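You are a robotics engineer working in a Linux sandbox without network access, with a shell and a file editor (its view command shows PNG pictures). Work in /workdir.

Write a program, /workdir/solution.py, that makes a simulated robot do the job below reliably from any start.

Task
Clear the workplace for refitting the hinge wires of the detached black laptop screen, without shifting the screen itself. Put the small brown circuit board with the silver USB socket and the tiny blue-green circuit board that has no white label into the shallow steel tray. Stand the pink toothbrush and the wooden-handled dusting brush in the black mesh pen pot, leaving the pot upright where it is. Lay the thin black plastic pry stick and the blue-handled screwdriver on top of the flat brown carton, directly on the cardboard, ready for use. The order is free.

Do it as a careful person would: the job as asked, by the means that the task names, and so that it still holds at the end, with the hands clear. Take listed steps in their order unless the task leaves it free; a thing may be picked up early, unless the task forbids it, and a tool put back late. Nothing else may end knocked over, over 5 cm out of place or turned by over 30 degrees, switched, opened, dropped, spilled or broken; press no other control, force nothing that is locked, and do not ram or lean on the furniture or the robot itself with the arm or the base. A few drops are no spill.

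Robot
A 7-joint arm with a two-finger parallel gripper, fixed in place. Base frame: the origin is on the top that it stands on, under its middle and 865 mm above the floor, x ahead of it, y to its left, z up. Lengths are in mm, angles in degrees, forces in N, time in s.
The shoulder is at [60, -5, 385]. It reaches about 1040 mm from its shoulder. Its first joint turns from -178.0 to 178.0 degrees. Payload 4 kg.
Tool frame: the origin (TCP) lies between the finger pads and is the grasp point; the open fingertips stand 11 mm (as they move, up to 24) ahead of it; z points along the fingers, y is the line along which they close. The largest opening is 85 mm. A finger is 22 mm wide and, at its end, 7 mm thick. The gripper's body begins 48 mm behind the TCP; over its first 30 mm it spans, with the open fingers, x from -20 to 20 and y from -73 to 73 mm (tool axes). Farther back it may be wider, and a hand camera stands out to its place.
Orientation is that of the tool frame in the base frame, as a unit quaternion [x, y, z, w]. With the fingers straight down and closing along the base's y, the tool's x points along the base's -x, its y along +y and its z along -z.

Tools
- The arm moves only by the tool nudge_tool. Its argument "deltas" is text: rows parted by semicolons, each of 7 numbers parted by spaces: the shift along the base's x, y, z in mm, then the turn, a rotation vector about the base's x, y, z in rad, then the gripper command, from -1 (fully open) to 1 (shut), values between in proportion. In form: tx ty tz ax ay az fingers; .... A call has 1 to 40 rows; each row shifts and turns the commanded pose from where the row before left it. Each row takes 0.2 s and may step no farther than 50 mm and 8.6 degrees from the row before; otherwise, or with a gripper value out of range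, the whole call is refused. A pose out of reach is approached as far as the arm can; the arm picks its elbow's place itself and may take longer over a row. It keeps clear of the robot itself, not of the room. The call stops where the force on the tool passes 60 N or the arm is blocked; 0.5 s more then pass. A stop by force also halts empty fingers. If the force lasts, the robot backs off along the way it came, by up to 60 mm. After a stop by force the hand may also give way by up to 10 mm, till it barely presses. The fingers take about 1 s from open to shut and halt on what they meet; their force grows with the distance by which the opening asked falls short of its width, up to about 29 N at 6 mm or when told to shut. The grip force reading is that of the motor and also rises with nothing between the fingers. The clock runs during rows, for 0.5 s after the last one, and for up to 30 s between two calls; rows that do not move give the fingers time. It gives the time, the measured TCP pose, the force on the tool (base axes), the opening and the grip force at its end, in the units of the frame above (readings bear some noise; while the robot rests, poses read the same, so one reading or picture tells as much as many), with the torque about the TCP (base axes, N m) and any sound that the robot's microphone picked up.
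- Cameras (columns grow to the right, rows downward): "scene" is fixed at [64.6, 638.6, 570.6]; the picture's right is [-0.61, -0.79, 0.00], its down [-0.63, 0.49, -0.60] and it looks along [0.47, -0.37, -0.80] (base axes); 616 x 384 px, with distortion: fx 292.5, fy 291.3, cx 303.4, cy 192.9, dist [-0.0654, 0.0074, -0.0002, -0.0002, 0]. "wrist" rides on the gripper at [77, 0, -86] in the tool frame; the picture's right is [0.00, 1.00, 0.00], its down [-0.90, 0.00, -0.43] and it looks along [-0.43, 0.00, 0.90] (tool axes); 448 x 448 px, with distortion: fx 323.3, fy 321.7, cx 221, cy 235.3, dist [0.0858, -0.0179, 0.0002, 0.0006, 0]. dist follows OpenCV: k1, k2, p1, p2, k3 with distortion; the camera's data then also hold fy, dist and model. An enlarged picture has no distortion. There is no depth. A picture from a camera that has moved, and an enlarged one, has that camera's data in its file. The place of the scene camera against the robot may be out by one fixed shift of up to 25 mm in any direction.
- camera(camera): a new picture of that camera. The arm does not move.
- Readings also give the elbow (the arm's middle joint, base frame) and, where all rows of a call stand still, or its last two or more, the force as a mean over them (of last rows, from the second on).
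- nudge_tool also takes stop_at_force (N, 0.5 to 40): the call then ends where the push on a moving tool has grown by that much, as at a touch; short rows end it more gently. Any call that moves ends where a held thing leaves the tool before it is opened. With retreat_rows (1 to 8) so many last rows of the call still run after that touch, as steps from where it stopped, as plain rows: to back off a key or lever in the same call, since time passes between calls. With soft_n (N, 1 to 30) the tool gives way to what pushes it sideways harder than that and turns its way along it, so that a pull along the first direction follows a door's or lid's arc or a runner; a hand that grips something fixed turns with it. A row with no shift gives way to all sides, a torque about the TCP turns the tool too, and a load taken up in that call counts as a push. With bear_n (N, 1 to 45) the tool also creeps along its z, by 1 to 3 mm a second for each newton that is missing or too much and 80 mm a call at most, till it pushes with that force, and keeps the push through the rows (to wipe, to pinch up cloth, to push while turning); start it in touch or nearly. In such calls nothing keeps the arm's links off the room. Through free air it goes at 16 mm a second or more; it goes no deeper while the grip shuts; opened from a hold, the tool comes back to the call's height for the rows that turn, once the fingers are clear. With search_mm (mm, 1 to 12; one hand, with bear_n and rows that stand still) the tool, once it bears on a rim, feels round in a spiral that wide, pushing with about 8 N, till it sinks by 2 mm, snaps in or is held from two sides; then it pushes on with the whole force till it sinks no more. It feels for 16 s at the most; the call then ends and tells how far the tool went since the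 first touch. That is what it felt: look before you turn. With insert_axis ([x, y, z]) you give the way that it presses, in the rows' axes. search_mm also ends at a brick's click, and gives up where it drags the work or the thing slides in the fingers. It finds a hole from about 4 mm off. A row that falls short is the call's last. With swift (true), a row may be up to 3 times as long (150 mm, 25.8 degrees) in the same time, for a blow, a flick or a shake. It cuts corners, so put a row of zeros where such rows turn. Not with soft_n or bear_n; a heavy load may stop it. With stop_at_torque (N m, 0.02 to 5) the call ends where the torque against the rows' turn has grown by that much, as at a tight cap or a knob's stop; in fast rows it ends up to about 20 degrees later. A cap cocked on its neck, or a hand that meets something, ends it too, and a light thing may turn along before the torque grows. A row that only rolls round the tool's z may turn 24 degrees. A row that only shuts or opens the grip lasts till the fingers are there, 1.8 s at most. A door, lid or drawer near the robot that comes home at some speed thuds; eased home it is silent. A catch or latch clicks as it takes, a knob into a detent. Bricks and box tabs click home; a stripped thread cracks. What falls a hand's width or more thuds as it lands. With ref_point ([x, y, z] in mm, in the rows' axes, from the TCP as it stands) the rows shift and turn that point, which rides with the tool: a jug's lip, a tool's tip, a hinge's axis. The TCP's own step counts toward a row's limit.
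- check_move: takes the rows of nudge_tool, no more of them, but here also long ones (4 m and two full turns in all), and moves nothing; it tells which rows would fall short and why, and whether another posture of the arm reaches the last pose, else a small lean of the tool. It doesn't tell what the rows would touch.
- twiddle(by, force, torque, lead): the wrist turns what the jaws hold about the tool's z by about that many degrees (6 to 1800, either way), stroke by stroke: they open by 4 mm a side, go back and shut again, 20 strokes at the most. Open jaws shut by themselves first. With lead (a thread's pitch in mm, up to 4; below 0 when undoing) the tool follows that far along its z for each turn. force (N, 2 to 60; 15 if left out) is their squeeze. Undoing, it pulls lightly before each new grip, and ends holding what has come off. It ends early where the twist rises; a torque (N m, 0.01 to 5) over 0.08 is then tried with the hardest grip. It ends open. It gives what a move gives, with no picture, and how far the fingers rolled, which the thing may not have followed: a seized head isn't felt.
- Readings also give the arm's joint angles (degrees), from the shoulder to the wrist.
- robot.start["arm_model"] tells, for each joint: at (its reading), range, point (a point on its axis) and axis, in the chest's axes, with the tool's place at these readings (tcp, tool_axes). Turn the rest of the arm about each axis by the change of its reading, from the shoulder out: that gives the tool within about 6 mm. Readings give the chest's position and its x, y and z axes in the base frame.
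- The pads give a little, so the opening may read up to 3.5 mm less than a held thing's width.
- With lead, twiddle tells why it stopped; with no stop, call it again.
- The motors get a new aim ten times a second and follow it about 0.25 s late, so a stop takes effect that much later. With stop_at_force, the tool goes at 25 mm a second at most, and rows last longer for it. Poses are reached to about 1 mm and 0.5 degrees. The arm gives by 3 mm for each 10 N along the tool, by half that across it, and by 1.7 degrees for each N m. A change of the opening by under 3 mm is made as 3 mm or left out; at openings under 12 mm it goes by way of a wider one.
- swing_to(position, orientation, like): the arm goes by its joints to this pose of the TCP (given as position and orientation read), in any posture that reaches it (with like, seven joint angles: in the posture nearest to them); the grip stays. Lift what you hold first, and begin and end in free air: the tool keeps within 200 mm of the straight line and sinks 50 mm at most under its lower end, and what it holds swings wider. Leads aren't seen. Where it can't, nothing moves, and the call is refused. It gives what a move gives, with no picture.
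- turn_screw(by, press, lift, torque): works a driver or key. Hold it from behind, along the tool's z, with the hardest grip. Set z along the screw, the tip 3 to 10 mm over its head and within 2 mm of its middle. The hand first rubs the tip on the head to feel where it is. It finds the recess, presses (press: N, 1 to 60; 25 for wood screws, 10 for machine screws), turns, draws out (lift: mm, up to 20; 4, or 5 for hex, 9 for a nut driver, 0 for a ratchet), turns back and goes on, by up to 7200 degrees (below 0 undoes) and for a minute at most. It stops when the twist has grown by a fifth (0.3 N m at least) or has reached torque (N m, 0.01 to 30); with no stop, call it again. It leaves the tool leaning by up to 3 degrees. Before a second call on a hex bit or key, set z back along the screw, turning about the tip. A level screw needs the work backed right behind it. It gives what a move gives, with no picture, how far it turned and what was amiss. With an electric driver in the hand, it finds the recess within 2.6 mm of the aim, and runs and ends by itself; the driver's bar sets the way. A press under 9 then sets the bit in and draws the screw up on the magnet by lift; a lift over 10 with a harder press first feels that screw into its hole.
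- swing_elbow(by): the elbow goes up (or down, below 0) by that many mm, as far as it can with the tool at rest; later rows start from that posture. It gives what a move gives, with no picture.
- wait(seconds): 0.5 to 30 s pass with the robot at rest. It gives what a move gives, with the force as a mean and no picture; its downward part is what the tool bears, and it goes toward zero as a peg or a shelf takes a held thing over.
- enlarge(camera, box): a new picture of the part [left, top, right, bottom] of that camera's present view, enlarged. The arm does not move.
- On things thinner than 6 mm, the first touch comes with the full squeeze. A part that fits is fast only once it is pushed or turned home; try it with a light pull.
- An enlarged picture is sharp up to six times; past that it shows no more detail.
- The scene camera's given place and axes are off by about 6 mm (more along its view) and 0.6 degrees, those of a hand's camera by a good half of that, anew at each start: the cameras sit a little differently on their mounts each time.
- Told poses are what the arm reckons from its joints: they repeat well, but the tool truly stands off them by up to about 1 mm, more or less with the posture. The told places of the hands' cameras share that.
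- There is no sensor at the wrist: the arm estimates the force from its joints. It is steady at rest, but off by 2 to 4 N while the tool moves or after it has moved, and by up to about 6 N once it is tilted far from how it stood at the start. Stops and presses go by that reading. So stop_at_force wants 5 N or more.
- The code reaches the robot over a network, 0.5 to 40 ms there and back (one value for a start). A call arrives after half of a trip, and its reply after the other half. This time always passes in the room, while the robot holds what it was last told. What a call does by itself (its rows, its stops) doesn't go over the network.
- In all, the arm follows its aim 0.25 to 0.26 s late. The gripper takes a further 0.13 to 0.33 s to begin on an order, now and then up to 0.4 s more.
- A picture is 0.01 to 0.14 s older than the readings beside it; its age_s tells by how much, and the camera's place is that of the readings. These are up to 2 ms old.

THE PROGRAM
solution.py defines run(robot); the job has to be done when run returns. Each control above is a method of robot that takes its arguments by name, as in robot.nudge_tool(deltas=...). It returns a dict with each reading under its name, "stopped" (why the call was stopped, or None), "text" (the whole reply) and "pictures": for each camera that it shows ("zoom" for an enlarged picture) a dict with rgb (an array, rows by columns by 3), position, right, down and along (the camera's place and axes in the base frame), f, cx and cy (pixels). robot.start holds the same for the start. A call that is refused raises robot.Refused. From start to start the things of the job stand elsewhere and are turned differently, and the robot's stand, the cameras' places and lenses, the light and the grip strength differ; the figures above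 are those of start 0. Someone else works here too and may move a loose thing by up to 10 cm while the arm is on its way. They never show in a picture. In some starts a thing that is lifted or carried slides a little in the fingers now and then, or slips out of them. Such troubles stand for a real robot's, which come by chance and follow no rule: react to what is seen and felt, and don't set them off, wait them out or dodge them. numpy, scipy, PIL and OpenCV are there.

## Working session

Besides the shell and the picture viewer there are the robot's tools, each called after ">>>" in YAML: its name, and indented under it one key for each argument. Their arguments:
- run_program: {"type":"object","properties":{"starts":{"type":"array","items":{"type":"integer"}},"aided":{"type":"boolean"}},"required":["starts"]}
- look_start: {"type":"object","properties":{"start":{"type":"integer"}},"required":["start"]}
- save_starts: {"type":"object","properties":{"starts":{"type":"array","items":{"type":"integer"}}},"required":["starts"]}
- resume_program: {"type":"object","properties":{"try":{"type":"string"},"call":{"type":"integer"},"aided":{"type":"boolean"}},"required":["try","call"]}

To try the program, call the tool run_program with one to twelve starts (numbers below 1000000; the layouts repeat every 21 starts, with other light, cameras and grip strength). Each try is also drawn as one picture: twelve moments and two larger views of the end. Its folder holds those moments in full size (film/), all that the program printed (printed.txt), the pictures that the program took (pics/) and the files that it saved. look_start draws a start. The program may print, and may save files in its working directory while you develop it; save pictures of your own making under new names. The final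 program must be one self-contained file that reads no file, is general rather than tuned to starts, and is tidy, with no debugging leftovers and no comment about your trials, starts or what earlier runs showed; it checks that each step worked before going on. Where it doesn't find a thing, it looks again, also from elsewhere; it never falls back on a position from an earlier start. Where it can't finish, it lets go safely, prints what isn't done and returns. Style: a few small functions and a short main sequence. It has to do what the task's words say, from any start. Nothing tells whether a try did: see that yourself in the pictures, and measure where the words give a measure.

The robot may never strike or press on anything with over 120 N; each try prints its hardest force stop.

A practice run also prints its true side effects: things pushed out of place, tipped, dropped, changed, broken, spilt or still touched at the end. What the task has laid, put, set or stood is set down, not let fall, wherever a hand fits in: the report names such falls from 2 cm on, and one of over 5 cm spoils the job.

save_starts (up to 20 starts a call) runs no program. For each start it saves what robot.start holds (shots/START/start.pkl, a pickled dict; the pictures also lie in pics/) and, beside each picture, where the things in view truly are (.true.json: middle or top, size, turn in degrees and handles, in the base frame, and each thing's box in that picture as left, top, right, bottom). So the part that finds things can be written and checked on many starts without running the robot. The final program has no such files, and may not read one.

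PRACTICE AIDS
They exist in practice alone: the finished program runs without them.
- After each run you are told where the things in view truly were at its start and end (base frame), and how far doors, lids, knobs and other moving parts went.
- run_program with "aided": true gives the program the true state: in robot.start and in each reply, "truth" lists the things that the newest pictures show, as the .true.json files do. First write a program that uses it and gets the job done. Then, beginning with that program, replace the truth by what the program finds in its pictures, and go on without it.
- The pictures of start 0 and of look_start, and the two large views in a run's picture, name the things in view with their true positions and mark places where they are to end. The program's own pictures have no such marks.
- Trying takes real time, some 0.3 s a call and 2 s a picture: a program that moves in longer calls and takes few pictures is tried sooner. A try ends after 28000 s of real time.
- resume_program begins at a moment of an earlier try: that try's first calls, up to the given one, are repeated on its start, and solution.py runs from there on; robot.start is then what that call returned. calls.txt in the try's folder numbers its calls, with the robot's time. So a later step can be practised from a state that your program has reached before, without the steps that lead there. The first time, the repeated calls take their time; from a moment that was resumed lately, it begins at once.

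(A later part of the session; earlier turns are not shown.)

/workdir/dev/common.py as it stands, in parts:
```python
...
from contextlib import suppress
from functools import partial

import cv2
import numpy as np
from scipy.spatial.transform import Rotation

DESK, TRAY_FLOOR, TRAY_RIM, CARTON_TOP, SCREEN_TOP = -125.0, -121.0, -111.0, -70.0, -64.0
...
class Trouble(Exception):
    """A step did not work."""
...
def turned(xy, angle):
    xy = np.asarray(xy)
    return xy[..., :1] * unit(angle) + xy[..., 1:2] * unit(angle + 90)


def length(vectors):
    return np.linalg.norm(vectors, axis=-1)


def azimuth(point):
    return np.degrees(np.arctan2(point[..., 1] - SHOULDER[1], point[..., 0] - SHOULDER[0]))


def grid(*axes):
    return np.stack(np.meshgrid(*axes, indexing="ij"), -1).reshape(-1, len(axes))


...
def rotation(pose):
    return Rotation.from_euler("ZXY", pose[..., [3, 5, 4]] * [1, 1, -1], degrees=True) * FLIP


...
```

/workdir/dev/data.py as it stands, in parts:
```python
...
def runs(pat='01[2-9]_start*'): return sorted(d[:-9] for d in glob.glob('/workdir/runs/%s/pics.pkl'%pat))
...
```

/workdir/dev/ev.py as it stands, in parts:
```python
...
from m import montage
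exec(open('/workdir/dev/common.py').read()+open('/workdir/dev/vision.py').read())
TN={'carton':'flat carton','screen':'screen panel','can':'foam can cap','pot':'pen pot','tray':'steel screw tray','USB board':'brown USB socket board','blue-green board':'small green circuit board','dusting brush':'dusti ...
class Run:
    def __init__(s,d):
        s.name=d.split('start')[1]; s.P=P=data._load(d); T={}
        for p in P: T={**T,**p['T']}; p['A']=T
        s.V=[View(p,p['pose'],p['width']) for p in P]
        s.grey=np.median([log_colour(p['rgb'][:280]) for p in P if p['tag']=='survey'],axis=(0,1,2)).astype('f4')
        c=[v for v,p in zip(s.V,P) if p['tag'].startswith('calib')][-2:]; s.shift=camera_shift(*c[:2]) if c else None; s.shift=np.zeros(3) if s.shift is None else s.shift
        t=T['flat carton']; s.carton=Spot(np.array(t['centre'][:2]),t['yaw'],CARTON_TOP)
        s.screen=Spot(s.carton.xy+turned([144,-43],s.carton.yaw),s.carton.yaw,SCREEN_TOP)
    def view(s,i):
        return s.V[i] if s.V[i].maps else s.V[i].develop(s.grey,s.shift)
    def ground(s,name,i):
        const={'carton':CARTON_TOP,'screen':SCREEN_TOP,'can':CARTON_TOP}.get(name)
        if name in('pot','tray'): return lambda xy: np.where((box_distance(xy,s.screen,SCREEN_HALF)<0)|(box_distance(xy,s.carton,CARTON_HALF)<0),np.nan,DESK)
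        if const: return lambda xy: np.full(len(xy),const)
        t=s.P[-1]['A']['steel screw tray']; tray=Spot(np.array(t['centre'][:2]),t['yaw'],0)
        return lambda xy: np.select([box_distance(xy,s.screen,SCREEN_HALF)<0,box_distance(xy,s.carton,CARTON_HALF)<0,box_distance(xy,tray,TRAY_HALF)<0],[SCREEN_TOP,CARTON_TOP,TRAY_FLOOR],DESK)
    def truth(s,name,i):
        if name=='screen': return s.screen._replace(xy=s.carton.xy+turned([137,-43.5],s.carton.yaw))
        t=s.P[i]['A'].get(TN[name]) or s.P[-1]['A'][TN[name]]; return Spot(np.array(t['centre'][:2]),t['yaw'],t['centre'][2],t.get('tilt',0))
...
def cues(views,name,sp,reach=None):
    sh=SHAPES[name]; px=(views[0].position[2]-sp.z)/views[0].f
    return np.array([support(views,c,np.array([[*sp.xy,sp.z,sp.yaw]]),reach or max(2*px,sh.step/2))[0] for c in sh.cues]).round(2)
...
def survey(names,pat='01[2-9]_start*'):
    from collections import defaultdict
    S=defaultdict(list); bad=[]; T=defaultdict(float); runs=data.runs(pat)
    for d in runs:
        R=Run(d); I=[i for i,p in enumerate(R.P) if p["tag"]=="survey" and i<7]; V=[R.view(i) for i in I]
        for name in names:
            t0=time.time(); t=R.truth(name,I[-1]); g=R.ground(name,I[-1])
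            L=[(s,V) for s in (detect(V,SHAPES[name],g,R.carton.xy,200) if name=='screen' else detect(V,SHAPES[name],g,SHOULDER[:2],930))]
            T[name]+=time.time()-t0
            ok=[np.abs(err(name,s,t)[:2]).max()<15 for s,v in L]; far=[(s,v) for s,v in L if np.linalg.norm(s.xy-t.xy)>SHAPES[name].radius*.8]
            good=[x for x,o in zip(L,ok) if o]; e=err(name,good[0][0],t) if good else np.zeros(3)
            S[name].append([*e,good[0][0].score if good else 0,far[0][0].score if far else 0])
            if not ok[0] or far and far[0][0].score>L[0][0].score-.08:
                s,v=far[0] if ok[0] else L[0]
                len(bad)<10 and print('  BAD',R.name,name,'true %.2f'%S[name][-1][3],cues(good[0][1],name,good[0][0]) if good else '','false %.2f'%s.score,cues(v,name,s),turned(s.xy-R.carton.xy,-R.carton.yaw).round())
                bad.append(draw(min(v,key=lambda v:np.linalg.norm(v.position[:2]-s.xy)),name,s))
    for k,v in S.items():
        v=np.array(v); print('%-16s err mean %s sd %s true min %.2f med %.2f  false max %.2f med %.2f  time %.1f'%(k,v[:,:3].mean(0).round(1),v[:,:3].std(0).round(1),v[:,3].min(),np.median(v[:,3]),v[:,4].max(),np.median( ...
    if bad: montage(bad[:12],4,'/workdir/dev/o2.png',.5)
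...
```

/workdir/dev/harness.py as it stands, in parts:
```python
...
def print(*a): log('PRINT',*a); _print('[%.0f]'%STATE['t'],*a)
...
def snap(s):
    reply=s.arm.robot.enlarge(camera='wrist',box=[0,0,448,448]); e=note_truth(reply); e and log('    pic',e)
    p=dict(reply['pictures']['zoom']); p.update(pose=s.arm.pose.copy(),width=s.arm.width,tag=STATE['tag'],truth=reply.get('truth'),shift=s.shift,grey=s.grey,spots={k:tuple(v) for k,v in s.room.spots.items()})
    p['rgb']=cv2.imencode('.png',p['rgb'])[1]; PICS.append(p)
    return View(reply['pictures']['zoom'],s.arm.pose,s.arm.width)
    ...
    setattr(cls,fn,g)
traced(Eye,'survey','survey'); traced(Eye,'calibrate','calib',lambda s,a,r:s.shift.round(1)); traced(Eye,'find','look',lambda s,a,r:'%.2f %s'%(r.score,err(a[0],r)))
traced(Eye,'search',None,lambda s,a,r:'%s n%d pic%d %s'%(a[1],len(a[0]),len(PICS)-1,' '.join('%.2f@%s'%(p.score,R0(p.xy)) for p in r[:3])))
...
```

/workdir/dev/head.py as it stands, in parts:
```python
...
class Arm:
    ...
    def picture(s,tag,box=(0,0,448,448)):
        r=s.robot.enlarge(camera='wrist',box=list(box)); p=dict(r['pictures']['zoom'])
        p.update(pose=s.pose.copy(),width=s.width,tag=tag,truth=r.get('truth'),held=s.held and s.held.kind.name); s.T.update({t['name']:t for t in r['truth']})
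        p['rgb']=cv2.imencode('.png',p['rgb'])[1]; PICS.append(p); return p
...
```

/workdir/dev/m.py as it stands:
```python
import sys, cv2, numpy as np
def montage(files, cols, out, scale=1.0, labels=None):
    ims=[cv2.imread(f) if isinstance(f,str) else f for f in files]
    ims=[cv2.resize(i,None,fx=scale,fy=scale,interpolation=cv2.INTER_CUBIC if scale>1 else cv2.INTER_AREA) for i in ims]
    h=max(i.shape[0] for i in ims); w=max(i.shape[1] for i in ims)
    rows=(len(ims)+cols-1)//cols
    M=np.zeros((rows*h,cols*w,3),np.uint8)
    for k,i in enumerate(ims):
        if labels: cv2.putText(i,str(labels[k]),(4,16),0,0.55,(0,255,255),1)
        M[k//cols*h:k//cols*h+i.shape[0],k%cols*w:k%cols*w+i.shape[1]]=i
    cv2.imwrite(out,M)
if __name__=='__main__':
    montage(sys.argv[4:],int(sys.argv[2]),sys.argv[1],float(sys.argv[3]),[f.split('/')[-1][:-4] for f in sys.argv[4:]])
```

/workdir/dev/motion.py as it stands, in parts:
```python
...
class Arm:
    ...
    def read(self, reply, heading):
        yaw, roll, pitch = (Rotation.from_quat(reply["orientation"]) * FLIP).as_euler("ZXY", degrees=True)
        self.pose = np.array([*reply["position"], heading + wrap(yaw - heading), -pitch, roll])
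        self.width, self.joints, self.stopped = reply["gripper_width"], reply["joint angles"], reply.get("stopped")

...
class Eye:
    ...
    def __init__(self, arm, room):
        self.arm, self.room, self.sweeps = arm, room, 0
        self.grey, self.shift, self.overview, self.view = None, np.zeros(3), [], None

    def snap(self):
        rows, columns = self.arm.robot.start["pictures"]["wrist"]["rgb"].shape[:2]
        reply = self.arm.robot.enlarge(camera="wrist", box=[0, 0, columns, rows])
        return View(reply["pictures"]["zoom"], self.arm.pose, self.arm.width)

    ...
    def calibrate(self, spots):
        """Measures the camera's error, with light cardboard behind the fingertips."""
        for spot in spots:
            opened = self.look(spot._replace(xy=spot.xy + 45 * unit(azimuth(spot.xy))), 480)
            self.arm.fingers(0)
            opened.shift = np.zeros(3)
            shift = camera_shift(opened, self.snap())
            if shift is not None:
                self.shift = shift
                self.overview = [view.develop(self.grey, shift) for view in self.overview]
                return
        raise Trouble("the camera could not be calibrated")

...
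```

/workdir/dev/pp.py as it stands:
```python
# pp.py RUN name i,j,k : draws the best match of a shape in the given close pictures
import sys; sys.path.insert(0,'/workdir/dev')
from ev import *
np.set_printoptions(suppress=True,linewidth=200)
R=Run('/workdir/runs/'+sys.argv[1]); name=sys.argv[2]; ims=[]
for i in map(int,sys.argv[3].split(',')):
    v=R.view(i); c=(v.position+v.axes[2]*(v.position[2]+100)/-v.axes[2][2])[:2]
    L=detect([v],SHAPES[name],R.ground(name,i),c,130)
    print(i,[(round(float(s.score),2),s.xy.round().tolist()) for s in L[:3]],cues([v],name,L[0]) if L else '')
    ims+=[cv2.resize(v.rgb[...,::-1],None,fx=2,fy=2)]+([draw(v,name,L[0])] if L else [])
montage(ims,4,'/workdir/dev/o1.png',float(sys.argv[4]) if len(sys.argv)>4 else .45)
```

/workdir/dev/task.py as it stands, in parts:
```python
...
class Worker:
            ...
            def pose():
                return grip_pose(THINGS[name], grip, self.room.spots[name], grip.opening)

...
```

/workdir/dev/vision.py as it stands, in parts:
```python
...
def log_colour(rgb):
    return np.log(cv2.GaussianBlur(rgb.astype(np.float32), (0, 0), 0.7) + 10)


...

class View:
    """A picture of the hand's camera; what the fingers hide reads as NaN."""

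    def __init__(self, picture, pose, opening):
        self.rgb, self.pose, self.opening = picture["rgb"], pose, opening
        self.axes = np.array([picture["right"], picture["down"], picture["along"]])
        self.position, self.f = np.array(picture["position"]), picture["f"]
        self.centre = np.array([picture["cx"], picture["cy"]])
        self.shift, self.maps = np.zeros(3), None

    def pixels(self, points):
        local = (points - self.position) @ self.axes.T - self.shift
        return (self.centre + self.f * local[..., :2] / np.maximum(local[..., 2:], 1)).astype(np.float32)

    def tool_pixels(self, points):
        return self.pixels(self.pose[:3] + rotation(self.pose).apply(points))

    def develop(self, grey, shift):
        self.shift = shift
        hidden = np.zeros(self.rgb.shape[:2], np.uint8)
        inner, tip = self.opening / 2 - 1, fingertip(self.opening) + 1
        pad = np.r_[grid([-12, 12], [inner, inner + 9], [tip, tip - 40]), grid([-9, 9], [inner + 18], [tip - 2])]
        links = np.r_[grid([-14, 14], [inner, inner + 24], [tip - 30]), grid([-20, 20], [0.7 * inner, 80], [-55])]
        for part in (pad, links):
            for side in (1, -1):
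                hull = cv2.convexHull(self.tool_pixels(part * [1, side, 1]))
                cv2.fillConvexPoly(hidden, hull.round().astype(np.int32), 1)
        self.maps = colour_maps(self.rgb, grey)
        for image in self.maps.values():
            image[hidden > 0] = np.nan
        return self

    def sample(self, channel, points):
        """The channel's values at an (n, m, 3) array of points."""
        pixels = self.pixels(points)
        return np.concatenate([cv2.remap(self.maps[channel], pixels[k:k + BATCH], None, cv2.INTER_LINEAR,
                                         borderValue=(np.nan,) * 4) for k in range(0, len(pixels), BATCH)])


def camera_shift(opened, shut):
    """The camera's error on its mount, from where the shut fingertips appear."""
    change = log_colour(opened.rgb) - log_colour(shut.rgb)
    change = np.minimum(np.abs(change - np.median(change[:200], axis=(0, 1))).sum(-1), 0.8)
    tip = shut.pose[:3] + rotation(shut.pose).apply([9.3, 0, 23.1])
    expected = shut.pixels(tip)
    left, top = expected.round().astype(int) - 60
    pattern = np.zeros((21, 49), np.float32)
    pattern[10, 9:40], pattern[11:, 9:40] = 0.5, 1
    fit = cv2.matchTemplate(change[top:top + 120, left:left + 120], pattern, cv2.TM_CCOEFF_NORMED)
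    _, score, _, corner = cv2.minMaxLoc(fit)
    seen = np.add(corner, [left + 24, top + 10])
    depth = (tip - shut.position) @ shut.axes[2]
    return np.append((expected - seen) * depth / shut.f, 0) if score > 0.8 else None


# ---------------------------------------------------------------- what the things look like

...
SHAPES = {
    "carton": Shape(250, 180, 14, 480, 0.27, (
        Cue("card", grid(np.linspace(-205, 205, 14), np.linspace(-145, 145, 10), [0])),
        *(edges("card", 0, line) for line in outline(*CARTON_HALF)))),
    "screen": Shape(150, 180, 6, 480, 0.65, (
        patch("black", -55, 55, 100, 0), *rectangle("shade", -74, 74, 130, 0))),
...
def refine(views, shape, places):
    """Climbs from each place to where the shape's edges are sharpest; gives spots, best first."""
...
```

View /workdir/dev/o1.png

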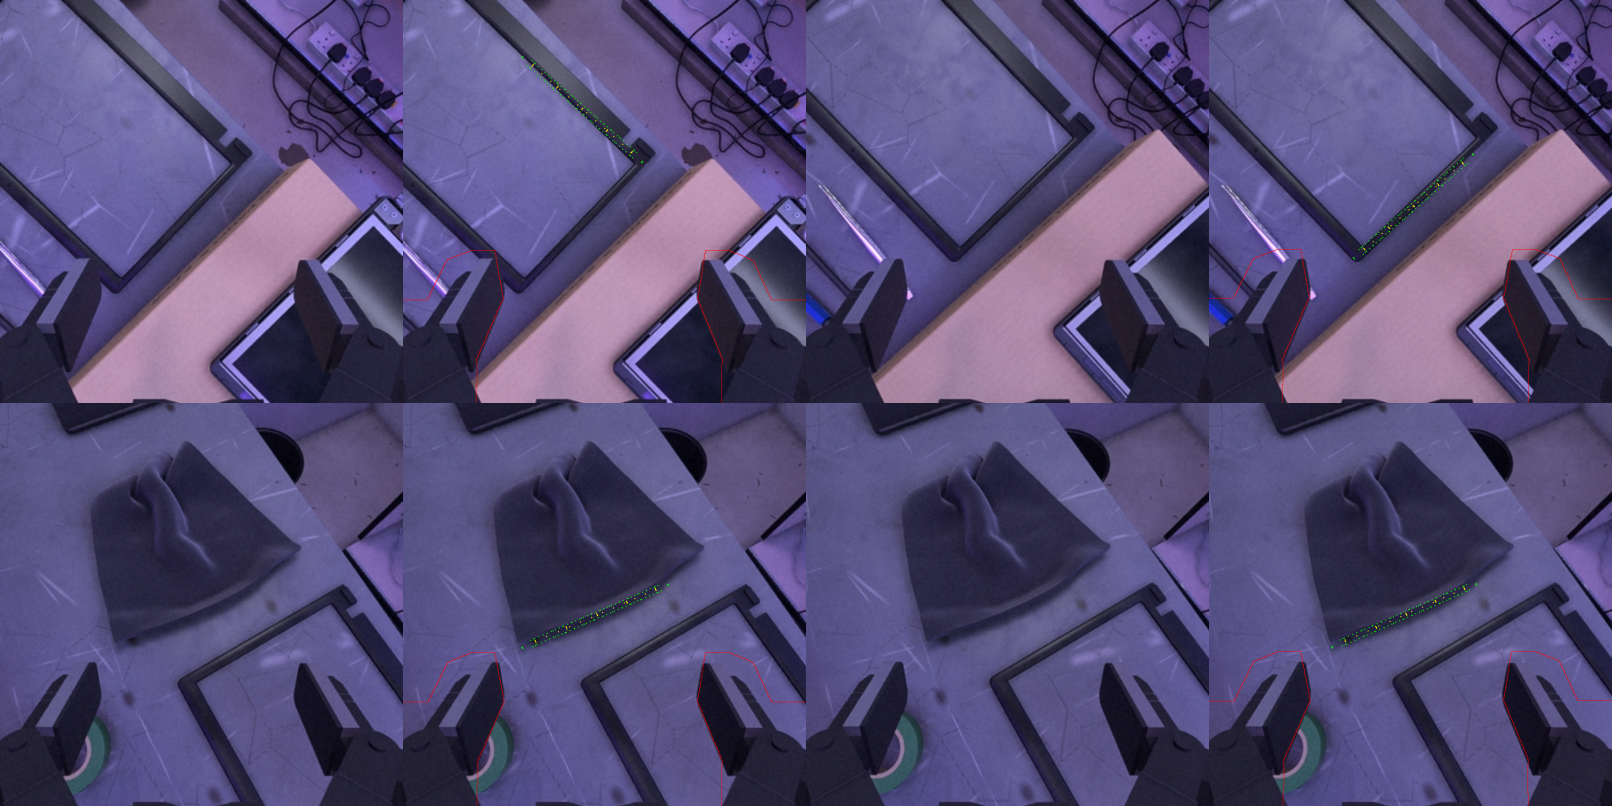

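```bash
cd /workdir
cat > dev/selfcal.py <<'E'
import sys; sys.path.insert(0,'/workdir/dev')
from ev import *
from scipy.optimize import least_squares
np.set_printoptions(suppress=True,linewidth=200)
def feats(v):
    g=cv2.equalizeHist(cv2.cvtColor(cv2.GaussianBlur(v.rgb,(0,0),.7),cv2.COLOR_RGB2GRAY))
    g=cv2.cvtColor(v.rgb,cv2.COLOR_RGB2GRAY)
    k,d=cv2.SIFT_create(contrastThreshold=0.015).detectAndCompute(g,np.isfinite(v.maps['light']).astype('u1'))
    return np.array([p.pt for p in k]),d
def pairs(V):
    F=[feats(v) for v in V]; out=[]
    for i in range(len(V)):
      for j in range(i+1,min(i+3,len(V))):
        if F[i][1] is None or F[j][1] is None or len(F[j][1])<2: continue
        M=[m for m,n in cv2.BFMatcher().knnMatch(F[i][1],F[j][1],2) if m.distance<.7*n.distance]
        if M: out.append((V[i],F[i][0][[m.queryIdx for m in M]],V[j],F[j][0][[m.trainIdx for m in M]]))
    return out
def rays(v,px,e):
    R=Rotation.from_rotvec(e[3:],degrees=True)
    return v.position+e[:3]@v.axes, R.apply(np.c_[(px-v.centre)/v.f,np.ones(len(px))])@v.axes
def gaps(e,P):
    out=[]
    for a,pa,b,pb in P:
        (oa,ra),(ob,rb)=rays(a,pa,e),rays(b,pb,e); n=np.cross(ra,rb); out.append(n@(ob-oa)/length(n))
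    return np.concatenate(out)
for d in data.runs(sys.argv[1]):
    R=Run(d); t0=time.time(); I=[i for i,p in enumerate(R.P) if p['tag']=='survey' and i<7]; V=[R.view(i) for i in I]
    ci=[i for i,p in enumerate(R.P) if p['tag'].startswith('calib')]
    P=pairs(V); shut=R.V[ci[-1]]; tip=shut.pose[:3]+rotation(shut.pose).apply([9.3,0,23.1]); loc=(tip-shut.position)@shut.axes.T
    seen=loc-R.shift; seen=seen/seen[2]
    def res(e):
        l=Rotation.from_rotvec(e[3:],degrees=True).inv().apply(loc-e[:3])
        return np.r_[np.arcsinh(gaps(e,P)/.7)*0+np.sign(gaps(e,P))*np.sqrt(np.log1p((gaps(e,P)/1.)**2)),(l[:2]/l[2]-seen[:2])*loc[2]/.2,e[:3]/2.5,e[3:]/.4]
    s=least_squares(res,np.r_[R.shift,0,0,0]); g0=gaps(np.r_[R.shift,0,0,0],P); g=gaps(s.x,P)
    sd=np.sqrt(np.diag(np.linalg.inv(s.jac.T@s.jac)))
    print(R.name,len(g),'inl',(abs(g)<2).sum(),'med gap %.2f -> %.2f'%(np.median(abs(g0)),np.median(abs(g))),R.shift[:2].round(1),s.x.round(2),'sd',sd.round(2),'%.1fs'%(time.time()-t0))
E
python3 dev/selfcal.py '01[789]_start*'
```

```text
33 827 inl 532 med gap 1.66 -> 1.03 [-0.1 -1.1] [ 0.   -1.34 -0.16 -0.1  -0.    0.26] sd [0.21 0.39 2.45 0.08 0.01 0.03] 0.5s
34 791 inl 580 med gap 1.80 -> 0.70 [1.  3.9] [ 1.21  3.64 -0.42 -0.1  -0.08  0.27] sd [0.21 0.36 2.46 0.11 0.02 0.03] 0.5s
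27 668 inl 443 med gap 2.27 -> 0.95 [0.4 3.5] [ 0.63  2.39  0.64 -0.54 -0.05  0.39] sd [0.21 0.43 2.48 0.14 0.02 0.04] 0.6s
3 513 inl 370 med gap 0.84 -> 0.56 [-0.  -0.8] [ 0.4  -0.56  0.4   0.07 -0.23 -0.3 ] sd [0.21 0.45 2.45 0.13 0.02 0.04] 0.4s
35 439 inl 288 med gap 2.11 -> 0.92 [ 1.3 -2.4] [ 0.76 -2.77  0.63 -0.22  0.23 -0.09] sd [0.21 0.54 2.47 0.17 0.03 0.04] 0.5s
37 631 inl 423 med gap 1.85 -> 0.88 [ 3.1 -0.9] [ 2.41 -0.99  0.02 -0.07  0.34  0.16] sd [0.22 0.45 2.45 0.13 0.02 0.03] 0.4s
38 623 inl 393 med gap 1.18 -> 1.15 [-1.9 -0.4] [-1.93 -0.99  0.37 -0.3  -0.01 -0.08] sd [0.21 0.44 2.48 0.13 0.02 0.04] 0.5sTraceback (most recent call last):
  File "/workdir/dev/selfcal.py", line 29, in <module>
    P=pairs(V); shut=R.V[ci[-1]]; tip=shut.pose[:3]+rotation(shut.pose).apply([9.3,0,23.1]); loc=(tip-shut.position)@shut.axes.T
                         ~~^^^^
IndexError: list index out of range
```

```bash
cd /workdir && python3 - <<'E'
import re
s=open('dev/vision.py').read()
old=s[s.index('class View:'):s.index('    def tool_pixels')]
new='''class View:
    """A picture of the hand's camera; what the fingers hide reads as NaN."""

    def __init__(self, picture, pose, opening):
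        self.rgb, self.pose, self.opening, self.maps = picture["rgb"], pose, opening, None
        self.told = np.array(picture["position"]), np.array([picture["right"], picture["down"], picture["along"]])
        self.f, self.centre = picture["f"], np.array([picture["cx"], picture["cy"]])
        self.position, self.axes = self.told

    def correct(self, error):
        """Allows for the camera's error on its mount: a shift and a turn, in its own axes."""
        position, axes = self.told
        self.position = position + error[:3] @ axes
        self.axes = Rotation.from_rotvec(error[3:], degrees=True).as_matrix().T @ axes

    def pixels(self, points):
        local = (points - self.position) @ self.axes.T
        return self.centre + self.f * local[..., :2] / np.maximum(local[..., 2:], 1)

    def rays(self, pixels):
        return np.c_[(pixels - self.centre) / self.f, np.ones(len(pixels))] @ self.axes

'''
s=s.replace(old,new)
s=s.replace('''    def develop(self, grey, shift):
        self.shift = shift
''','''    def develop(self, grey, error):
        self.correct(error)
''')
s=s.replace("cv2.convexHull(self.tool_pixels(part * [1, side, 1]))\n                cv2.fillConvexPoly(hidden, hull.round().astype(np.int32), 1)","cv2.convexHull(self.tool_pixels(part * [1, side, 1]).round().astype(np.int32))\n                cv2.fillConvexPoly(hidden, hull, 1)")
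s=s.replace("pixels = self.pixels(points)\n","pixels = self.pixels(points).astype(np.float32)\n")
old=s[s.index('def camera_shift'):s.index('# ---------------------------------------------------------------- what the things look like')]
new='''def fingertip_pixel(opened, shut):
    """Where the shut fingertips appear, told from the same view with open fingers; None if that is unclear."""
    change = log_colour(opened.rgb) - log_colour(shut.rgb)
    change = np.minimum(np.abs(change - np.median(change[:200], axis=(0, 1))).sum(-1), 0.8)
    left, top = shut.tool_pixels(SHUT_TIPS).round().astype(int) - 60
    pattern = np.zeros((21, 49), np.float32)
    pattern[10, 9:40], pattern[11:, 9:40] = 0.5, 1
    fit = cv2.matchTemplate(change[top:top + 120, left:left + 120], pattern, cv2.TM_CCOEFF_NORMED)
    _, score, _, corner = cv2.minMaxLoc(fit)
    return np.add(corner, [left + 24, top + 10]) if score > 0.8 else None


def shared_features(views):
    """For each two views with features in common: the views, each with its pixels of those."""
    sift, found = cv2.SIFT_create(contrastThreshold=0.015), []
    for view in views:
        visible = np.isfinite(view.maps["light"]).astype(np.uint8)
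        points, marks = sift.detectAndCompute(cv2.cvtColor(view.rgb, cv2.COLOR_RGB2GRAY), visible)
        if len(points) > 1:
            found.append((view, cv2.KeyPoint_convert(points), marks))
    for (a, a_pixels, a_marks), (b, b_pixels, b_marks) in combinations(found, 2):
        pairs = np.array([(best.queryIdx, best.trainIdx) for best, second in cv2.BFMatcher().knnMatch(a_marks, b_marks, 2)
                          if best.distance < 0.7 * second.distance])
        if len(pairs) > 15:
            yield a, a_pixels[pairs[:, 0]], b, b_pixels[pairs[:, 1]]


def camera_error(views, shut, tip_pixel):
    """The error on the mount that puts the fingertips right and makes the rays to shared features meet."""
    features = list(shared_features(views))

    def misfit(error):
        for view in (*views, shut):
            view.correct(error)
        parts = [2 * (shut.tool_pixels(SHUT_TIPS) - tip_pixel), error[:3] / 2.5, error[3:] / 0.5]
        for a, a_pixels, b, b_pixels in features:
            across = np.cross(a.rays(a_pixels), b.rays(b_pixels))
            gaps = across @ (b.position - a.position) / length(across)
            parts.append(np.sign(gaps) * np.sqrt(np.log1p(gaps ** 2)))  # wrong pairs weigh little
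        return np.concatenate(parts)

    return least_squares(misfit, np.zeros(6)).x


'''
s=s.replace(old,new)
open('dev/vision.py','w').write(s)
c=open('dev/common.py').read()
c=c.replace("from functools import partial\n","from functools import partial\nfrom itertools import combinations\n").replace("from scipy.spatial","from scipy.optimize import least_squares\nfrom scipy.spatial")
c=c.replace("FLIP =","SHUT_TIPS = np.array([9.3, 0.0, 23.1])  # the edge of the shut fingertips that the camera sees\nFLIP =")
open('dev/common.py','w').write(c)
m=open('dev/motion.py').read()
m=m.replace("self.grey, self.shift, self.overview, self.view = None, np.zeros(3), [], None","self.grey, self.error, self.overview, self.view = None, np.zeros(6), [], None").replace("self.grey, self.shift","self.grey, self.error")
old=m[m.index("            opened.shift = np.zeros(3)"):m.index('        raise Trouble("the camera could not')]
m=m.replace(old,'''            shut = self.snap()
            tip_pixel = fingertip_pixel(opened, shut)
            if tip_pixel is not None:
                self.error = camera_error([*self.overview, opened], shut, tip_pixel)
                self.overview = [view.develop(self.grey, self.error) for view in self.overview]
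                return
''')
open('dev/motion.py','w').write(m)
h=open('dev/harness.py').read()
h=h.replace("shift=s.shift","error=s.error").replace("s.shift.round(1)","s.error.round(2)")
open('dev/harness.py','w').write(h)
e=open('dev/ev.py').read()
old=e[e.index("        s.grey=np.median"):e.index("        t=T['flat carton']")]
e=e.replace(old,'''        n=min(7,next(i for i,p in enumerate(P) if p['tag']!='survey') if any(p['tag']!='survey' for p in P) else 7); s.n=n
        s.grey=np.median([log_colour(p['rgb'][:280]) for p in P[:n]],axis=(0,1,2)).astype('f4'); s.error=np.zeros(6)
        c=[i for i,p in enumerate(P) if p['tag'].startswith('calib')][-2:]; tip=fingertip_pixel(s.V[c[0]],s.V[c[1]]) if c else None
        if tip is not None:
            s.error=camera_error([s.view(i) for i in [*range(n),c[0]]][-1 if NOCAL else 0:],s.V[c[1]],tip)
            for v in s.V: v.maps=None
''').replace("s.grey,s.shift","s.grey,s.error").replace("class Run:","import os; NOCAL=os.environ.get('NOCAL')\nclass Run:")
open('dev/ev.py','w').write(e)
E
cat > dev/selfcal.py <<'E'
# camera-frame errors of found things, with and without the feature calibration
import sys; sys.path.insert(0,'/workdir/dev')
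from ev import *
np.set_printoptions(suppress=True,linewidth=200); A=[]
for d in data.runs(sys.argv[1]):
    R=Run(d)
    if not R.error.any(): continue
    V=[R.view(i) for i in range(R.n)]; out=[]
    for name in ('USB board','screwdriver','toothbrush','tray'):
        t=R.truth(name,R.n-1); t=t._replace(z=R.ground(name,0)(t.xy[None])[0]); s=refine(V,SHAPES[name],np.array([[*t.xy,t.z,t.yaw]]))[0]
        out.append([*turned(s.xy-t.xy,-azimuth(t.xy)),s.score])
    A.append(out); print(R.name,R.error.round(2),np.array(out).round(1)[:,:2].ravel(),np.array(out)[:,2].round(2))
A=np.array(A); print('rms',np.sqrt((A[...,:2]**2).mean(0)).round(1).ravel(),'score mean',A[...,2].mean(0).round(2),'min',A[...,2].min(0).round(2))
E
NOCAL=1 python3 dev/selfcal.py '01[789]_start*' | tail -1;python3 dev/selfcal.py '01[789]_start*'
```

```text
rms [2.5 2.4 3.1 2.6 2.1 2.  2.9 3.3] score mean [0.91 0.74 0.78 0.77] min [0.76 0.63 0.63 0.66]
33 [ 0.02 -1.04 -0.14  0.02 -0.03  0.22] [-0.8 -1.9 -2.1  0.5 -0.5 -0.1 -2.3  0.6] [0.95 0.76 0.77 0.67]
34 [ 1.25  3.54 -1.24 -0.09 -0.09  0.27] [ 0.5  0.7 -0.7  0.8 -1.1  0.6  1.7  2.2] [0.94 0.81 0.76 0.82]
27 [ 0.67  4.67  1.46  0.43 -0.08  0.36] [ 3.1  3.1  0.7 -1.1  3.5 -1.   2.6  4.3] [0.93 0.71 0.75 0.8 ]
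3 [ 0.42 -0.91 -0.72 -0.01 -0.25 -0.32] [-1.8  2.3 -1.9  1.2  0.1  1.8  0.7  2.6] [0.95 0.79 0.81 0.72]
35 [ 0.78 -2.61  0.92 -0.16  0.22 -0.1 ] [2.9 1.2 1.8 0.9 0.4 1.2 3.5 1.5] [0.96 0.76 0.81 0.76]
37 [ 2.58 -1.25 -3.86  0.11  0.31  0.14] [ 1.2 -1.1  2.9 -0.4  2.  -1.2  1.9  0.1] [0.98 0.65 0.81 0.78]
38 [-1.92 -0.84  0.5  -0.25 -0.02 -0.1 ] [-0.6 -0.2 -1.2  1.4 -2.3  0.1  0.8  1.5] [0.94 0.79 0.82 0.82]
40 [-3.09 -0.3  -1.87  0.13 -0.02  0.16] [-0.1  1.6  0.   0.   1.4 -0.7  0.3  1.1] [0.93 0.78 0.78 0.83]
36 [-0.93  0.08  0.5   0.59  0.25  0.33] [ 1.3  0.9 -0.7 -0.4 -0.3 -0.3 -0.4  1.6] [0.94 0.68 0.79 0.79]
39 [ 0.42  0.63  0.02 -0.08  0.56 -0.16] [-4.6 -0.7 -3.1 -0.6  0.6 -0.  -2.   2.3] [0.84 0.7  0.64 0.76]
41 [-0.69  3.91 -0.12 -0.43 -0.57 -0.05] [-2.   1.5 -3.1 -0.2  0.4  0.1 -1.7  1. ] [0.96 0.79 0.76 0.71]
7 [ 1.55 -3.6   1.68 -0.08 -0.18 -0.26] [-0.5 -1.2 -1.1 -0.3 -2.1 -0.6 -0.5  0.1] [0.76 0.78 0.82 0.8 ]
rms [2.1 1.6 1.9 0.8 1.6 0.8 1.8 1.9] score mean [0.92 0.75 0.78 0.77] min [0.76 0.65 0.64 0.67]
```

```bash
cd /workdir && cp dev/vision.py /tmp/v0.py && python3 - <<'E'
s=open('dev/vision.py').read()
old=s[s.index("            across = np.cross(a.rays"):s.index("        return np.concatenate(parts)")]
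new='''            options = [a.ground_points(a_pixels, z) - b.ground_points(b_pixels, z) for z in (DESK, CARTON_TOP)]
            parts.append(np.sqrt(np.log1p(np.min(length(options), axis=0) ** 2 / 4)))  # wrong pairs weigh little
'''
s=s.replace(old,new)
old=s[s.index("    def rays("):s.index("    def tool_pixels")]
s=s.replace(old,'''    def ground_points(self, pixels, z):
        rays = np.c_[(pixels - self.centre) / self.f, np.ones(len(pixels))] @ self.axes
        return self.position + rays * (z - self.position[2]) / rays[:, 2:]

''')
s=s.replace("            parts.append(np.sqrt(np.log1p(np.min(length(options), axis=0) ** 2 / 4)))  # wrong pairs weigh little\n","""            gaps = np.where(length(options[0])[:, None] < length(options[1])[:, None], *options)
            parts.append((gaps / np.hypot(2, length(gaps))[:, None]).ravel())  # wrong pairs weigh little
""")
open('dev/vision.py','w').write(s)
E
time python3 dev/selfcal.py '01[789]_start*'
```

```text
33 [ 0.22 -1.3  -1.7   0.   -0.11  0.17] [-0.5 -1.2 -2.1  1.3 -0.6  0.5 -1.9  1.6] [0.95 0.77 0.78 0.7 ]
34 [ 1.12  4.08  4.91 -0.07 -0.05  0.3 ] [-0.7  0.9 -2.9  0.8 -0.9  0.2 -0.5  2.4] [0.95 0.82 0.75 0.82]
27 [ 0.79  3.98 -2.91  0.27 -0.12  0.33] [ 2.7  2.3  0.2  0.5  2.  -0.7  2.4  2.5] [0.93 0.79 0.76 0.83]
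3 [ 0.4  -1.13 -2.03 -0.06 -0.23 -0.29] [-2.   1.9 -1.2  0.4 -0.5  1.3  0.2  2.7] [0.95 0.73 0.81 0.73]
35 [ 0.78 -2.03  5.64 -0.17  0.22 -0.1 ] [1.4 1.6 0.7 0.8 0.5 1.1 2.  2.7] [0.96 0.74 0.81 0.71]
37 [ 2.73 -1.39 -2.55 -0.08  0.19  0.02] [-0.4  0.5  1.   0.6  0.4  0.  -0.1  1. ] [0.98 0.65 0.81 0.78]
38 [-1.7  -0.07  6.35 -0.19 -0.09 -0.17] [-1.4  0.2 -1.3  1.3 -0.9  0.8 -0.3  2. ] [0.94 0.76 0.81 0.82]
40 [-2.87 -0.53 -1.97  0.01 -0.1   0.08] [-0.9  1.9 -0.4 -0.2  0.6  0.  -0.9  1.3] [0.93 0.75 0.8  0.83]
36 [-0.78  0.39  2.08  0.65  0.2   0.29] [ 1.1  1.8 -0.3 -0.1  0.   0.4 -1.3  1.5] [0.95 0.68 0.76 0.78]
39 [ 0.09 -0.09 -6.26 -0.13  0.7  -0.01] [-2.8 -1.7 -1.4 -2.1  0.   0.   0.3 -0.4] [0.85 0.74 0.76 0.78]
41 [-0.57  3.5  -1.56 -0.57 -0.67 -0.17] [-2.7  2.  -3.3  0.1 -1.   0.3 -2.8  1.6] [0.95 0.77 0.79 0.72]
7 [ 1.67 -2.69  7.04  0.01 -0.27 -0.33] [ 0.2  0.9 -1.4  0.  -0.4 -0.  -1.4  2.4] [0.78 0.74 0.81 0.8 ]
rms [1.7 1.5 1.6 0.9 0.8 0.6 1.5 2. ] score mean [0.93 0.75 0.79 0.78] min [0.78 0.65 0.75 0.7 ]
real	0m12.309s
user	0m15.997s
sys	0m1.014s
```

```bash
cd /workdir && sed -i 's/I=\[i for i,p in enumerate(R.P) if p\["tag"\]=="survey" and i<7\]/I=list(range(R.n))/' dev/ev.py && rm -f runs/018_start39/pics.pkl runs/018_start41/pics.pkl; (python3 dev/ev.py s 'carton|screen|can|pot|tray' '01[4789]_start*' > /tmp/a.txt; cp dev/o2.png /tmp/oa.png) & python3 dev/ev.py s 'board|brush|stick|driver' '01[4789]_start*' > /tmp/b.txt; wait; cat /tmp/a.txt /tmp/b.txt
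```

```text
  BAD 24 can true 0.47 [0.56 0.65 0.35] false 0.50 [0.54 0.69 0.4 ] [-219.  -95.]
  BAD 24 pot true 0.58 [0.87 0.89 0.75 0.97 0.26 0.59] false 0.54 [0.93 0.85 0.45 0.67 0.38 0.38] [-491.  611.]
  BAD 25 can true 0.52 [0.57 0.68 0.43] false 0.50 [0.55 0.68 0.4 ] [-220.  -93.]
  BAD 25 pot true 0.58 [0.81 0.83 0.66 0.97 0.33 0.55] false 0.62 [0.87 0.85 0.39 0.89 0.61 0.69] [-445. -113.]
  BAD 28 can true 0.49 [0.5 0.7 0.4] false 0.47 [0.48 0.62 0.4 ] [-223.  -90.]
  BAD 28 pot true 0.00  false 0.56 [0.72 0.73 0.65 0.94 0.38 0.42] [393. -50.]
  BAD 29 can true 0.52 [0.58 0.64 0.44] false 0.51 [0.56 0.71 0.4 ] [-216.  -95.]
  BAD 29 pot true 0.61 [0.88 0.89 0.72 0.97 0.32 0.59] false 0.59 [0.84 0.78 0.65 0.92 0.42 0.4 ] [363. -20.]
  BAD 30 can true 0.47 [0.5 0.6 0.4] false 0.46 [0.49 0.55 0.4 ] [-223.  -90.]
  BAD 30 pot true 0.63 [0.69 0.74 0.76 0.96 0.45 0.67] false 0.56 [0.76 0.83 0.67 0.92 0.33 0.38] [426. -20.]
carton           err mean [-0.8  0.8 -0. ] sd [1.5 0.7 0.2] true min 0.34 med 0.40  false max 0.23 med 0.19  time 1.0
screen           err mean [-0.1 -0.5 -0.1] sd [1.3 0.8 0.2] true min 0.87 med 0.91  false max 0.44 med 0.00  time 0.7
can              err mean [-0.6  0.9  0. ] sd [4.3 3.9 0. ] true min 0.37 med 0.51  false max 0.51 med 0.46  time 0.1
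pot              err mean [-2. -1.  0.] sd [1.4 1.4 0. ] true min 0.00 med 0.65  false max 0.62 med 0.54  time 0.7
tray             err mean [-0.3 -0.3 -0.1] sd [1.6 1.6 2. ] true min 0.60 med 0.78  false max 0.51 med 0.49  time 5.4
  BAD 22 blue-green board true 0.74 [0.61 0.65 0.98 0.97] false 0.67 [0.63 0.55 0.77 0.92] [-238.  343.]
  BAD 22 pry stick true 0.82 [0.98 0.97 0.59 0.87 0.98 0.97 0.97 0.96 0.96] false 0.76 [0.94 0.8  0.87 0.62 0.97 0.88 0.91 0.59 0.81] [ 231. -114.]
  BAD 24 blue-green board true 0.71 [0.56 0.6  0.95 0.95] false 0.69 [0.56 0.6  0.87 0.95] [-285.  363.]
  BAD 25 blue-green board true 0.59 [0.41 0.4  0.93 0.9 ] false 0.68 [0.66 0.59 0.77 0.86] [-234.  342.]
  BAD 26 blue-green board true 0.64 [0.46 0.5  0.95 0.94] false 0.57 [0.48 0.47 0.72 0.83] [-235.  342.]
  BAD 26 pry stick true 0.77 [0.98 0.97 0.46 0.89 0.98 0.97 0.97 0.97 0.96] false 0.72 [0.93 0.74 0.78 0.79 0.95 0.96 0.73 0.55 0.78] [232.   0.]
  BAD 27 blue-green board true 0.58 [0.37 0.38 0.96 0.94] false 0.68 [0.64 0.58 0.82 0.87] [-235.  343.]
  BAD 28 USB board true 0.78 [0.7  0.62 0.87 0.94 0.9  0.95 0.95] false 0.76 [0.74 0.95 0.81 0.75 0.74 0.72 0.77] [-512.  589.]
  BAD 28 blue-green board true 0.68 [0.52 0.53 0.98 0.97] false 0.66 [0.62 0.55 0.77 0.85] [-234.  343.]
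  BAD 29 blue-green board true 0.69 [0.54 0.57 0.95 0.95] false 0.67 [0.64 0.55 0.79 0.89] [-236.  343.]
USB board        err mean [-0.5  0.5 -2.3] sd [1.1 1.4 1.2] true min 0.78 med 0.94  false max 0.81 med 0.74  time 1.2
blue-green board err mean [-0.8 -0.   0.9] sd [0.8 0.9 1.3] true min 0.00 med 0.68  false max 0.73 med 0.69  time 0.8
dusting brush    err mean [ 0.5  1.  -0.1] sd [0.7 0.9 0.2] true min 0.87 med 0.90  false max 0.56 med 0.45  time 1.0
toothbrush       err mean [ 0.6 -0.2 -0.1] sd [0.9 1.  0.5] true min 0.75 med 0.78  false max 0.32 med 0.21  time 0.7
pry stick        err mean [-4.8  1.5  0.3] sd [1.4 1.  0.2] true min 0.77 med 0.90  false max 0.86 med 0.74  time 3.3
screwdriver      err mean [-0.9  1.1  0.6] sd [1.  1.  0.8] true min 0.65 med 0.78  false max 0.54 med 0.43  time 0.8
```

```bash
cd /workdir && python3 dev/ev.py s 'green' '01[789]_start*' | grep -v "false 0.[67].*-2[38]..  3[46]..\]" ; python3 dev/ev.py s 'green' '01[4789]_start*' | tail -1;  sed -i 's/len(bad)<10 and print/(len(bad)<10 or not good) and print/' dev/ev.py; python3 dev/ev.py s 'green' '01[4789]_start*' | grep "true 0.00"; sed -n 10,40p runs/019_start41/log.txt | grep -v "^  " ; grep -v "^  " runs/019_start7/log.txt | sed -n '6,22p;40,75p' | cut -c1-130
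```

```text
  BAD 41 blue-green board true 0.69 [0.53 0.56 0.97 0.96] false 0.68 [0.53 0.63 0.87 0.94] [-285.  359.]
blue-green board err mean [-0.8  0.2  0.8] sd [1.  0.9 1.3] true min 0.00 med 0.68  false max 0.72 med 0.69  time 0.7
blue-green board err mean [-0.8 -0.   0.9] sd [0.8 0.9 1.3] true min 0.00 med 0.68  false max 0.73 med 0.69  time 0.7
  BAD 40 blue-green board true 0.00  false 0.72 [0.68 0.65 0.8  0.89] [-236.  343.]
survey  
search  carton n7 pic6 0.34@[537, -120] 0.26@[419, -2] 0.23@[571, -119]
calibrate  [-2.   4.9  0. ]
search  carton n7 pic8 0.37@[538, -115] 0.31@[418, 3] 0.25@[454, -115]
search  screen n7 pic8 0.84@[601, -247] 0.71@[589, -235] 0.63@[612, -234]
search  can n7 pic8 0.38@[322, -30] 0.38@[322, -30] 0.38@[322, -30]
survey  
search  can n7 pic15 
! find can Trouble('the can was not found')
search  pot n7 pic15 0.66@[718, 338] 0.66@[718, 338] 0.66@[718, 338]
search  pot n1 pic16 0.80@[715, 341] 0.80@[715, 341] 0.80@[715, 341]
search  can n7 pic8 0.46@[346, 12] 0.46@[354, 16] 0.46@[354, 16]
search  can n1 pic9 0.95@[378, 13] 0.95@[378, 13] 0.95@[378, 12]
find can 0.95 err [ 0.4 -0.3] 0.0
search  pot n7 pic9 0.67@[750, 376] 0.54@[965, 283] 0.54@[953, 278]
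search  pot n1 pic10 0.87@[751, 379] 0.87@[751, 379] 0.87@[751, 379]
find pot 0.87 err [-0.1  3. ] 0.0
search  tray n7 pic10 0.81@[532, 338] 0.80@[532, 338] 0.80@[532, 338]
search  tray n1 pic11 0.95@[531, 341] 0.95@[531, 341] 0.94@[530, 341]
find tray 0.95 err [-0.4  0.9] -0.3
search  USB board n7 pic11 0.80@[696, 720] 0.75@[664, 733] 0.73@[658, 666]
search  USB board n1 pic12 0.67@[695, 733] 0.65@[687, 744] 0.65@[697, 729]
search  USB board n1 pic13 0.66@[683, 742] 0.66@[699, 731] 0.65@[699, 725]
search  USB board n1 pic14 0.67@[443, -82] 0.67@[443, -82] 0.66@[376, -2]
search  USB board n1 pic15 0.68@[503, -47] 0.67@[444, -94] 0.67@[503, -48]
survey  
search  USB board n7 pic22 0.90@[556, -271] 0.90@[556, -270] 0.90@[556, -270]
search  USB board n1 pic23 0.90@[558, -270] 0.89@[558, -270] 0.89@[558, -270]
find tray 0.94 err [-0.4  1. ] -0.7
search  blue-green board n7 pic28 0.63@[647, 329] 0.63@[647, 329] 0.63@[647, 329]
search  blue-green board n1 pic29 0.49@[695, 303] 0.49@[695, 303] 0.49@[695, 303]
search  blue-green board n1 pic30 0.95@[686, 6] 0.95@[686, 6] 0.94@[686, 6]
find blue-green board 0.95 err [-0.5  0.5] 0.4
plan_grip blue-green board (0.0, 0.0, 270.0, 40.0, 27.0, 29.0, 0.0, 12.0, 0.0)
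track 0.92 moved [-0.4 -0.2] 0.0 pic31
still_there blue-green board True err [-1.   0.2] 0.4
track 0.90 moved [-0.3 -0. ] 0.0 pic32
still_there blue-green board True err [-1.2  0.2] 0.4
feel True 9.0 above end
pick blue-green board 
feel True 10.0 above end
lay  
search  tray n1 pic33 0.88@[531, 341] 0.88@[531, 341] 0.56@[531, 343]
find tray 0.88 err [-0.2  0.9] -0.3
search  blue-green board n1 pic34 0.94@[549, 338] 0.94@[549, 338] 0.94@[549, 338]
find blue-green board 0.94 err [-0.4 -0.3] -0.5
is_done blue-green board True
see_to blue-green board 
track 0.87 moved [-0.7 -0.3] 0.0 pic36
still_there pot True err [-0.4  2.3] 0.0
search  dusting brush n7 pic36 0.44@[662, -6] 0.39@[593, -204] 0.38@[463, 127]
search  dusting brush n1 pic37 0.43@[537, -68] 0.30@[677, -114] 0.29@[661, -16]
survey  
search  dusting brush n7 pic44 0.93@[486, -117] 0.93@[485, -117] 0.61@[503, -171]
search  dusting brush n1 pic45 0.96@[487, -115] 0.53@[508, -129] 0.53@[390, -36]
find dusting brush 0.96 err [0.9 1.2] -0.6
plan_grip dusting brush (48.0, 0.0, 0.0, 66.0, 0.0, 46.5, 0.0, 6.0, 0.0)
track 0.67 moved [3.  0.6] 1.4 pic46
still_there dusting brush True err [3.9 1.8] 0.8
track 0.66 moved [ 0.1 -0.1] 0.4 pic47
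still_there dusting brush True err [4.1 1.7] 1.2
feel True 8.6 above end
pick dusting brush 
feel False -0.8 above end
```

```bash
cd /workdir && cat > dev/sv.py <<'E'
# sv.py RUN name channel [half]: rectified crops of a thing's true place in each survey view, with a colour map
import sys; sys.path.insert(0,'/workdir/dev')
from ev import *
np.set_printoptions(suppress=True,linewidth=200); ims=[]; name=sys.argv[2]; h=float(sys.argv[4]) if len(sys.argv)>4 else 40
for run in sys.argv[1].split(','):
    R=Run('/workdir/runs/'+run); t=R.truth(name,R.n-1); t=t._replace(z=R.ground(name,0)(t.xy[None])[0]); V=[R.view(i) for i in range(R.n)]
    s=refine(V,SHAPES[name],np.array([[*t.xy,t.z,t.yaw]]))[0]; print(run,t.xy,round(s.score,2),cues(V,name,s))
    a=np.linspace(-h,h,110); pts=np.c_[t.xy+turned(grid(a,a),t.yaw),np.full(110*110,t.z+2)].reshape(110,110,3)
    for v in V:
        v.maps['rgb']=v.rgb[...,::-1].astype('f4'); m=np.nan_to_num(v.sample(sys.argv[3],pts),nan=.5)
        ims.append(np.vstack([np.clip(np.nan_to_num(v.sample('rgb',pts))*1.4,0,255),np.dstack([np.clip(m,0,1)*255]*3)]).astype('u1'))
montage(ims,14,'/workdir/dev/o1.png',1)
E
python3 dev/sv.py 018_start40,018_start27,019_start39,019_start41,017_start33,019_start7 'blue-green board' teal
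```

```text
018_start40 [508.  88.] 0.54 [0.35 0.34 0.94 0.92]
018_start27 [737.  -6.] 0.59 [0.38 0.39 0.97 0.95]
019_start39 [569.  93.] 0.65 [0.51 0.5  0.94 0.93]
019_start41 [475.  47.] 0.69 [0.53 0.56 0.97 0.96]
017_start33 [358. 382.] 0.7 [0.56 0.59 0.94 0.94]
019_start7 [686.   5.] 0.83 [0.74 0.75 0.98 0.98]
```

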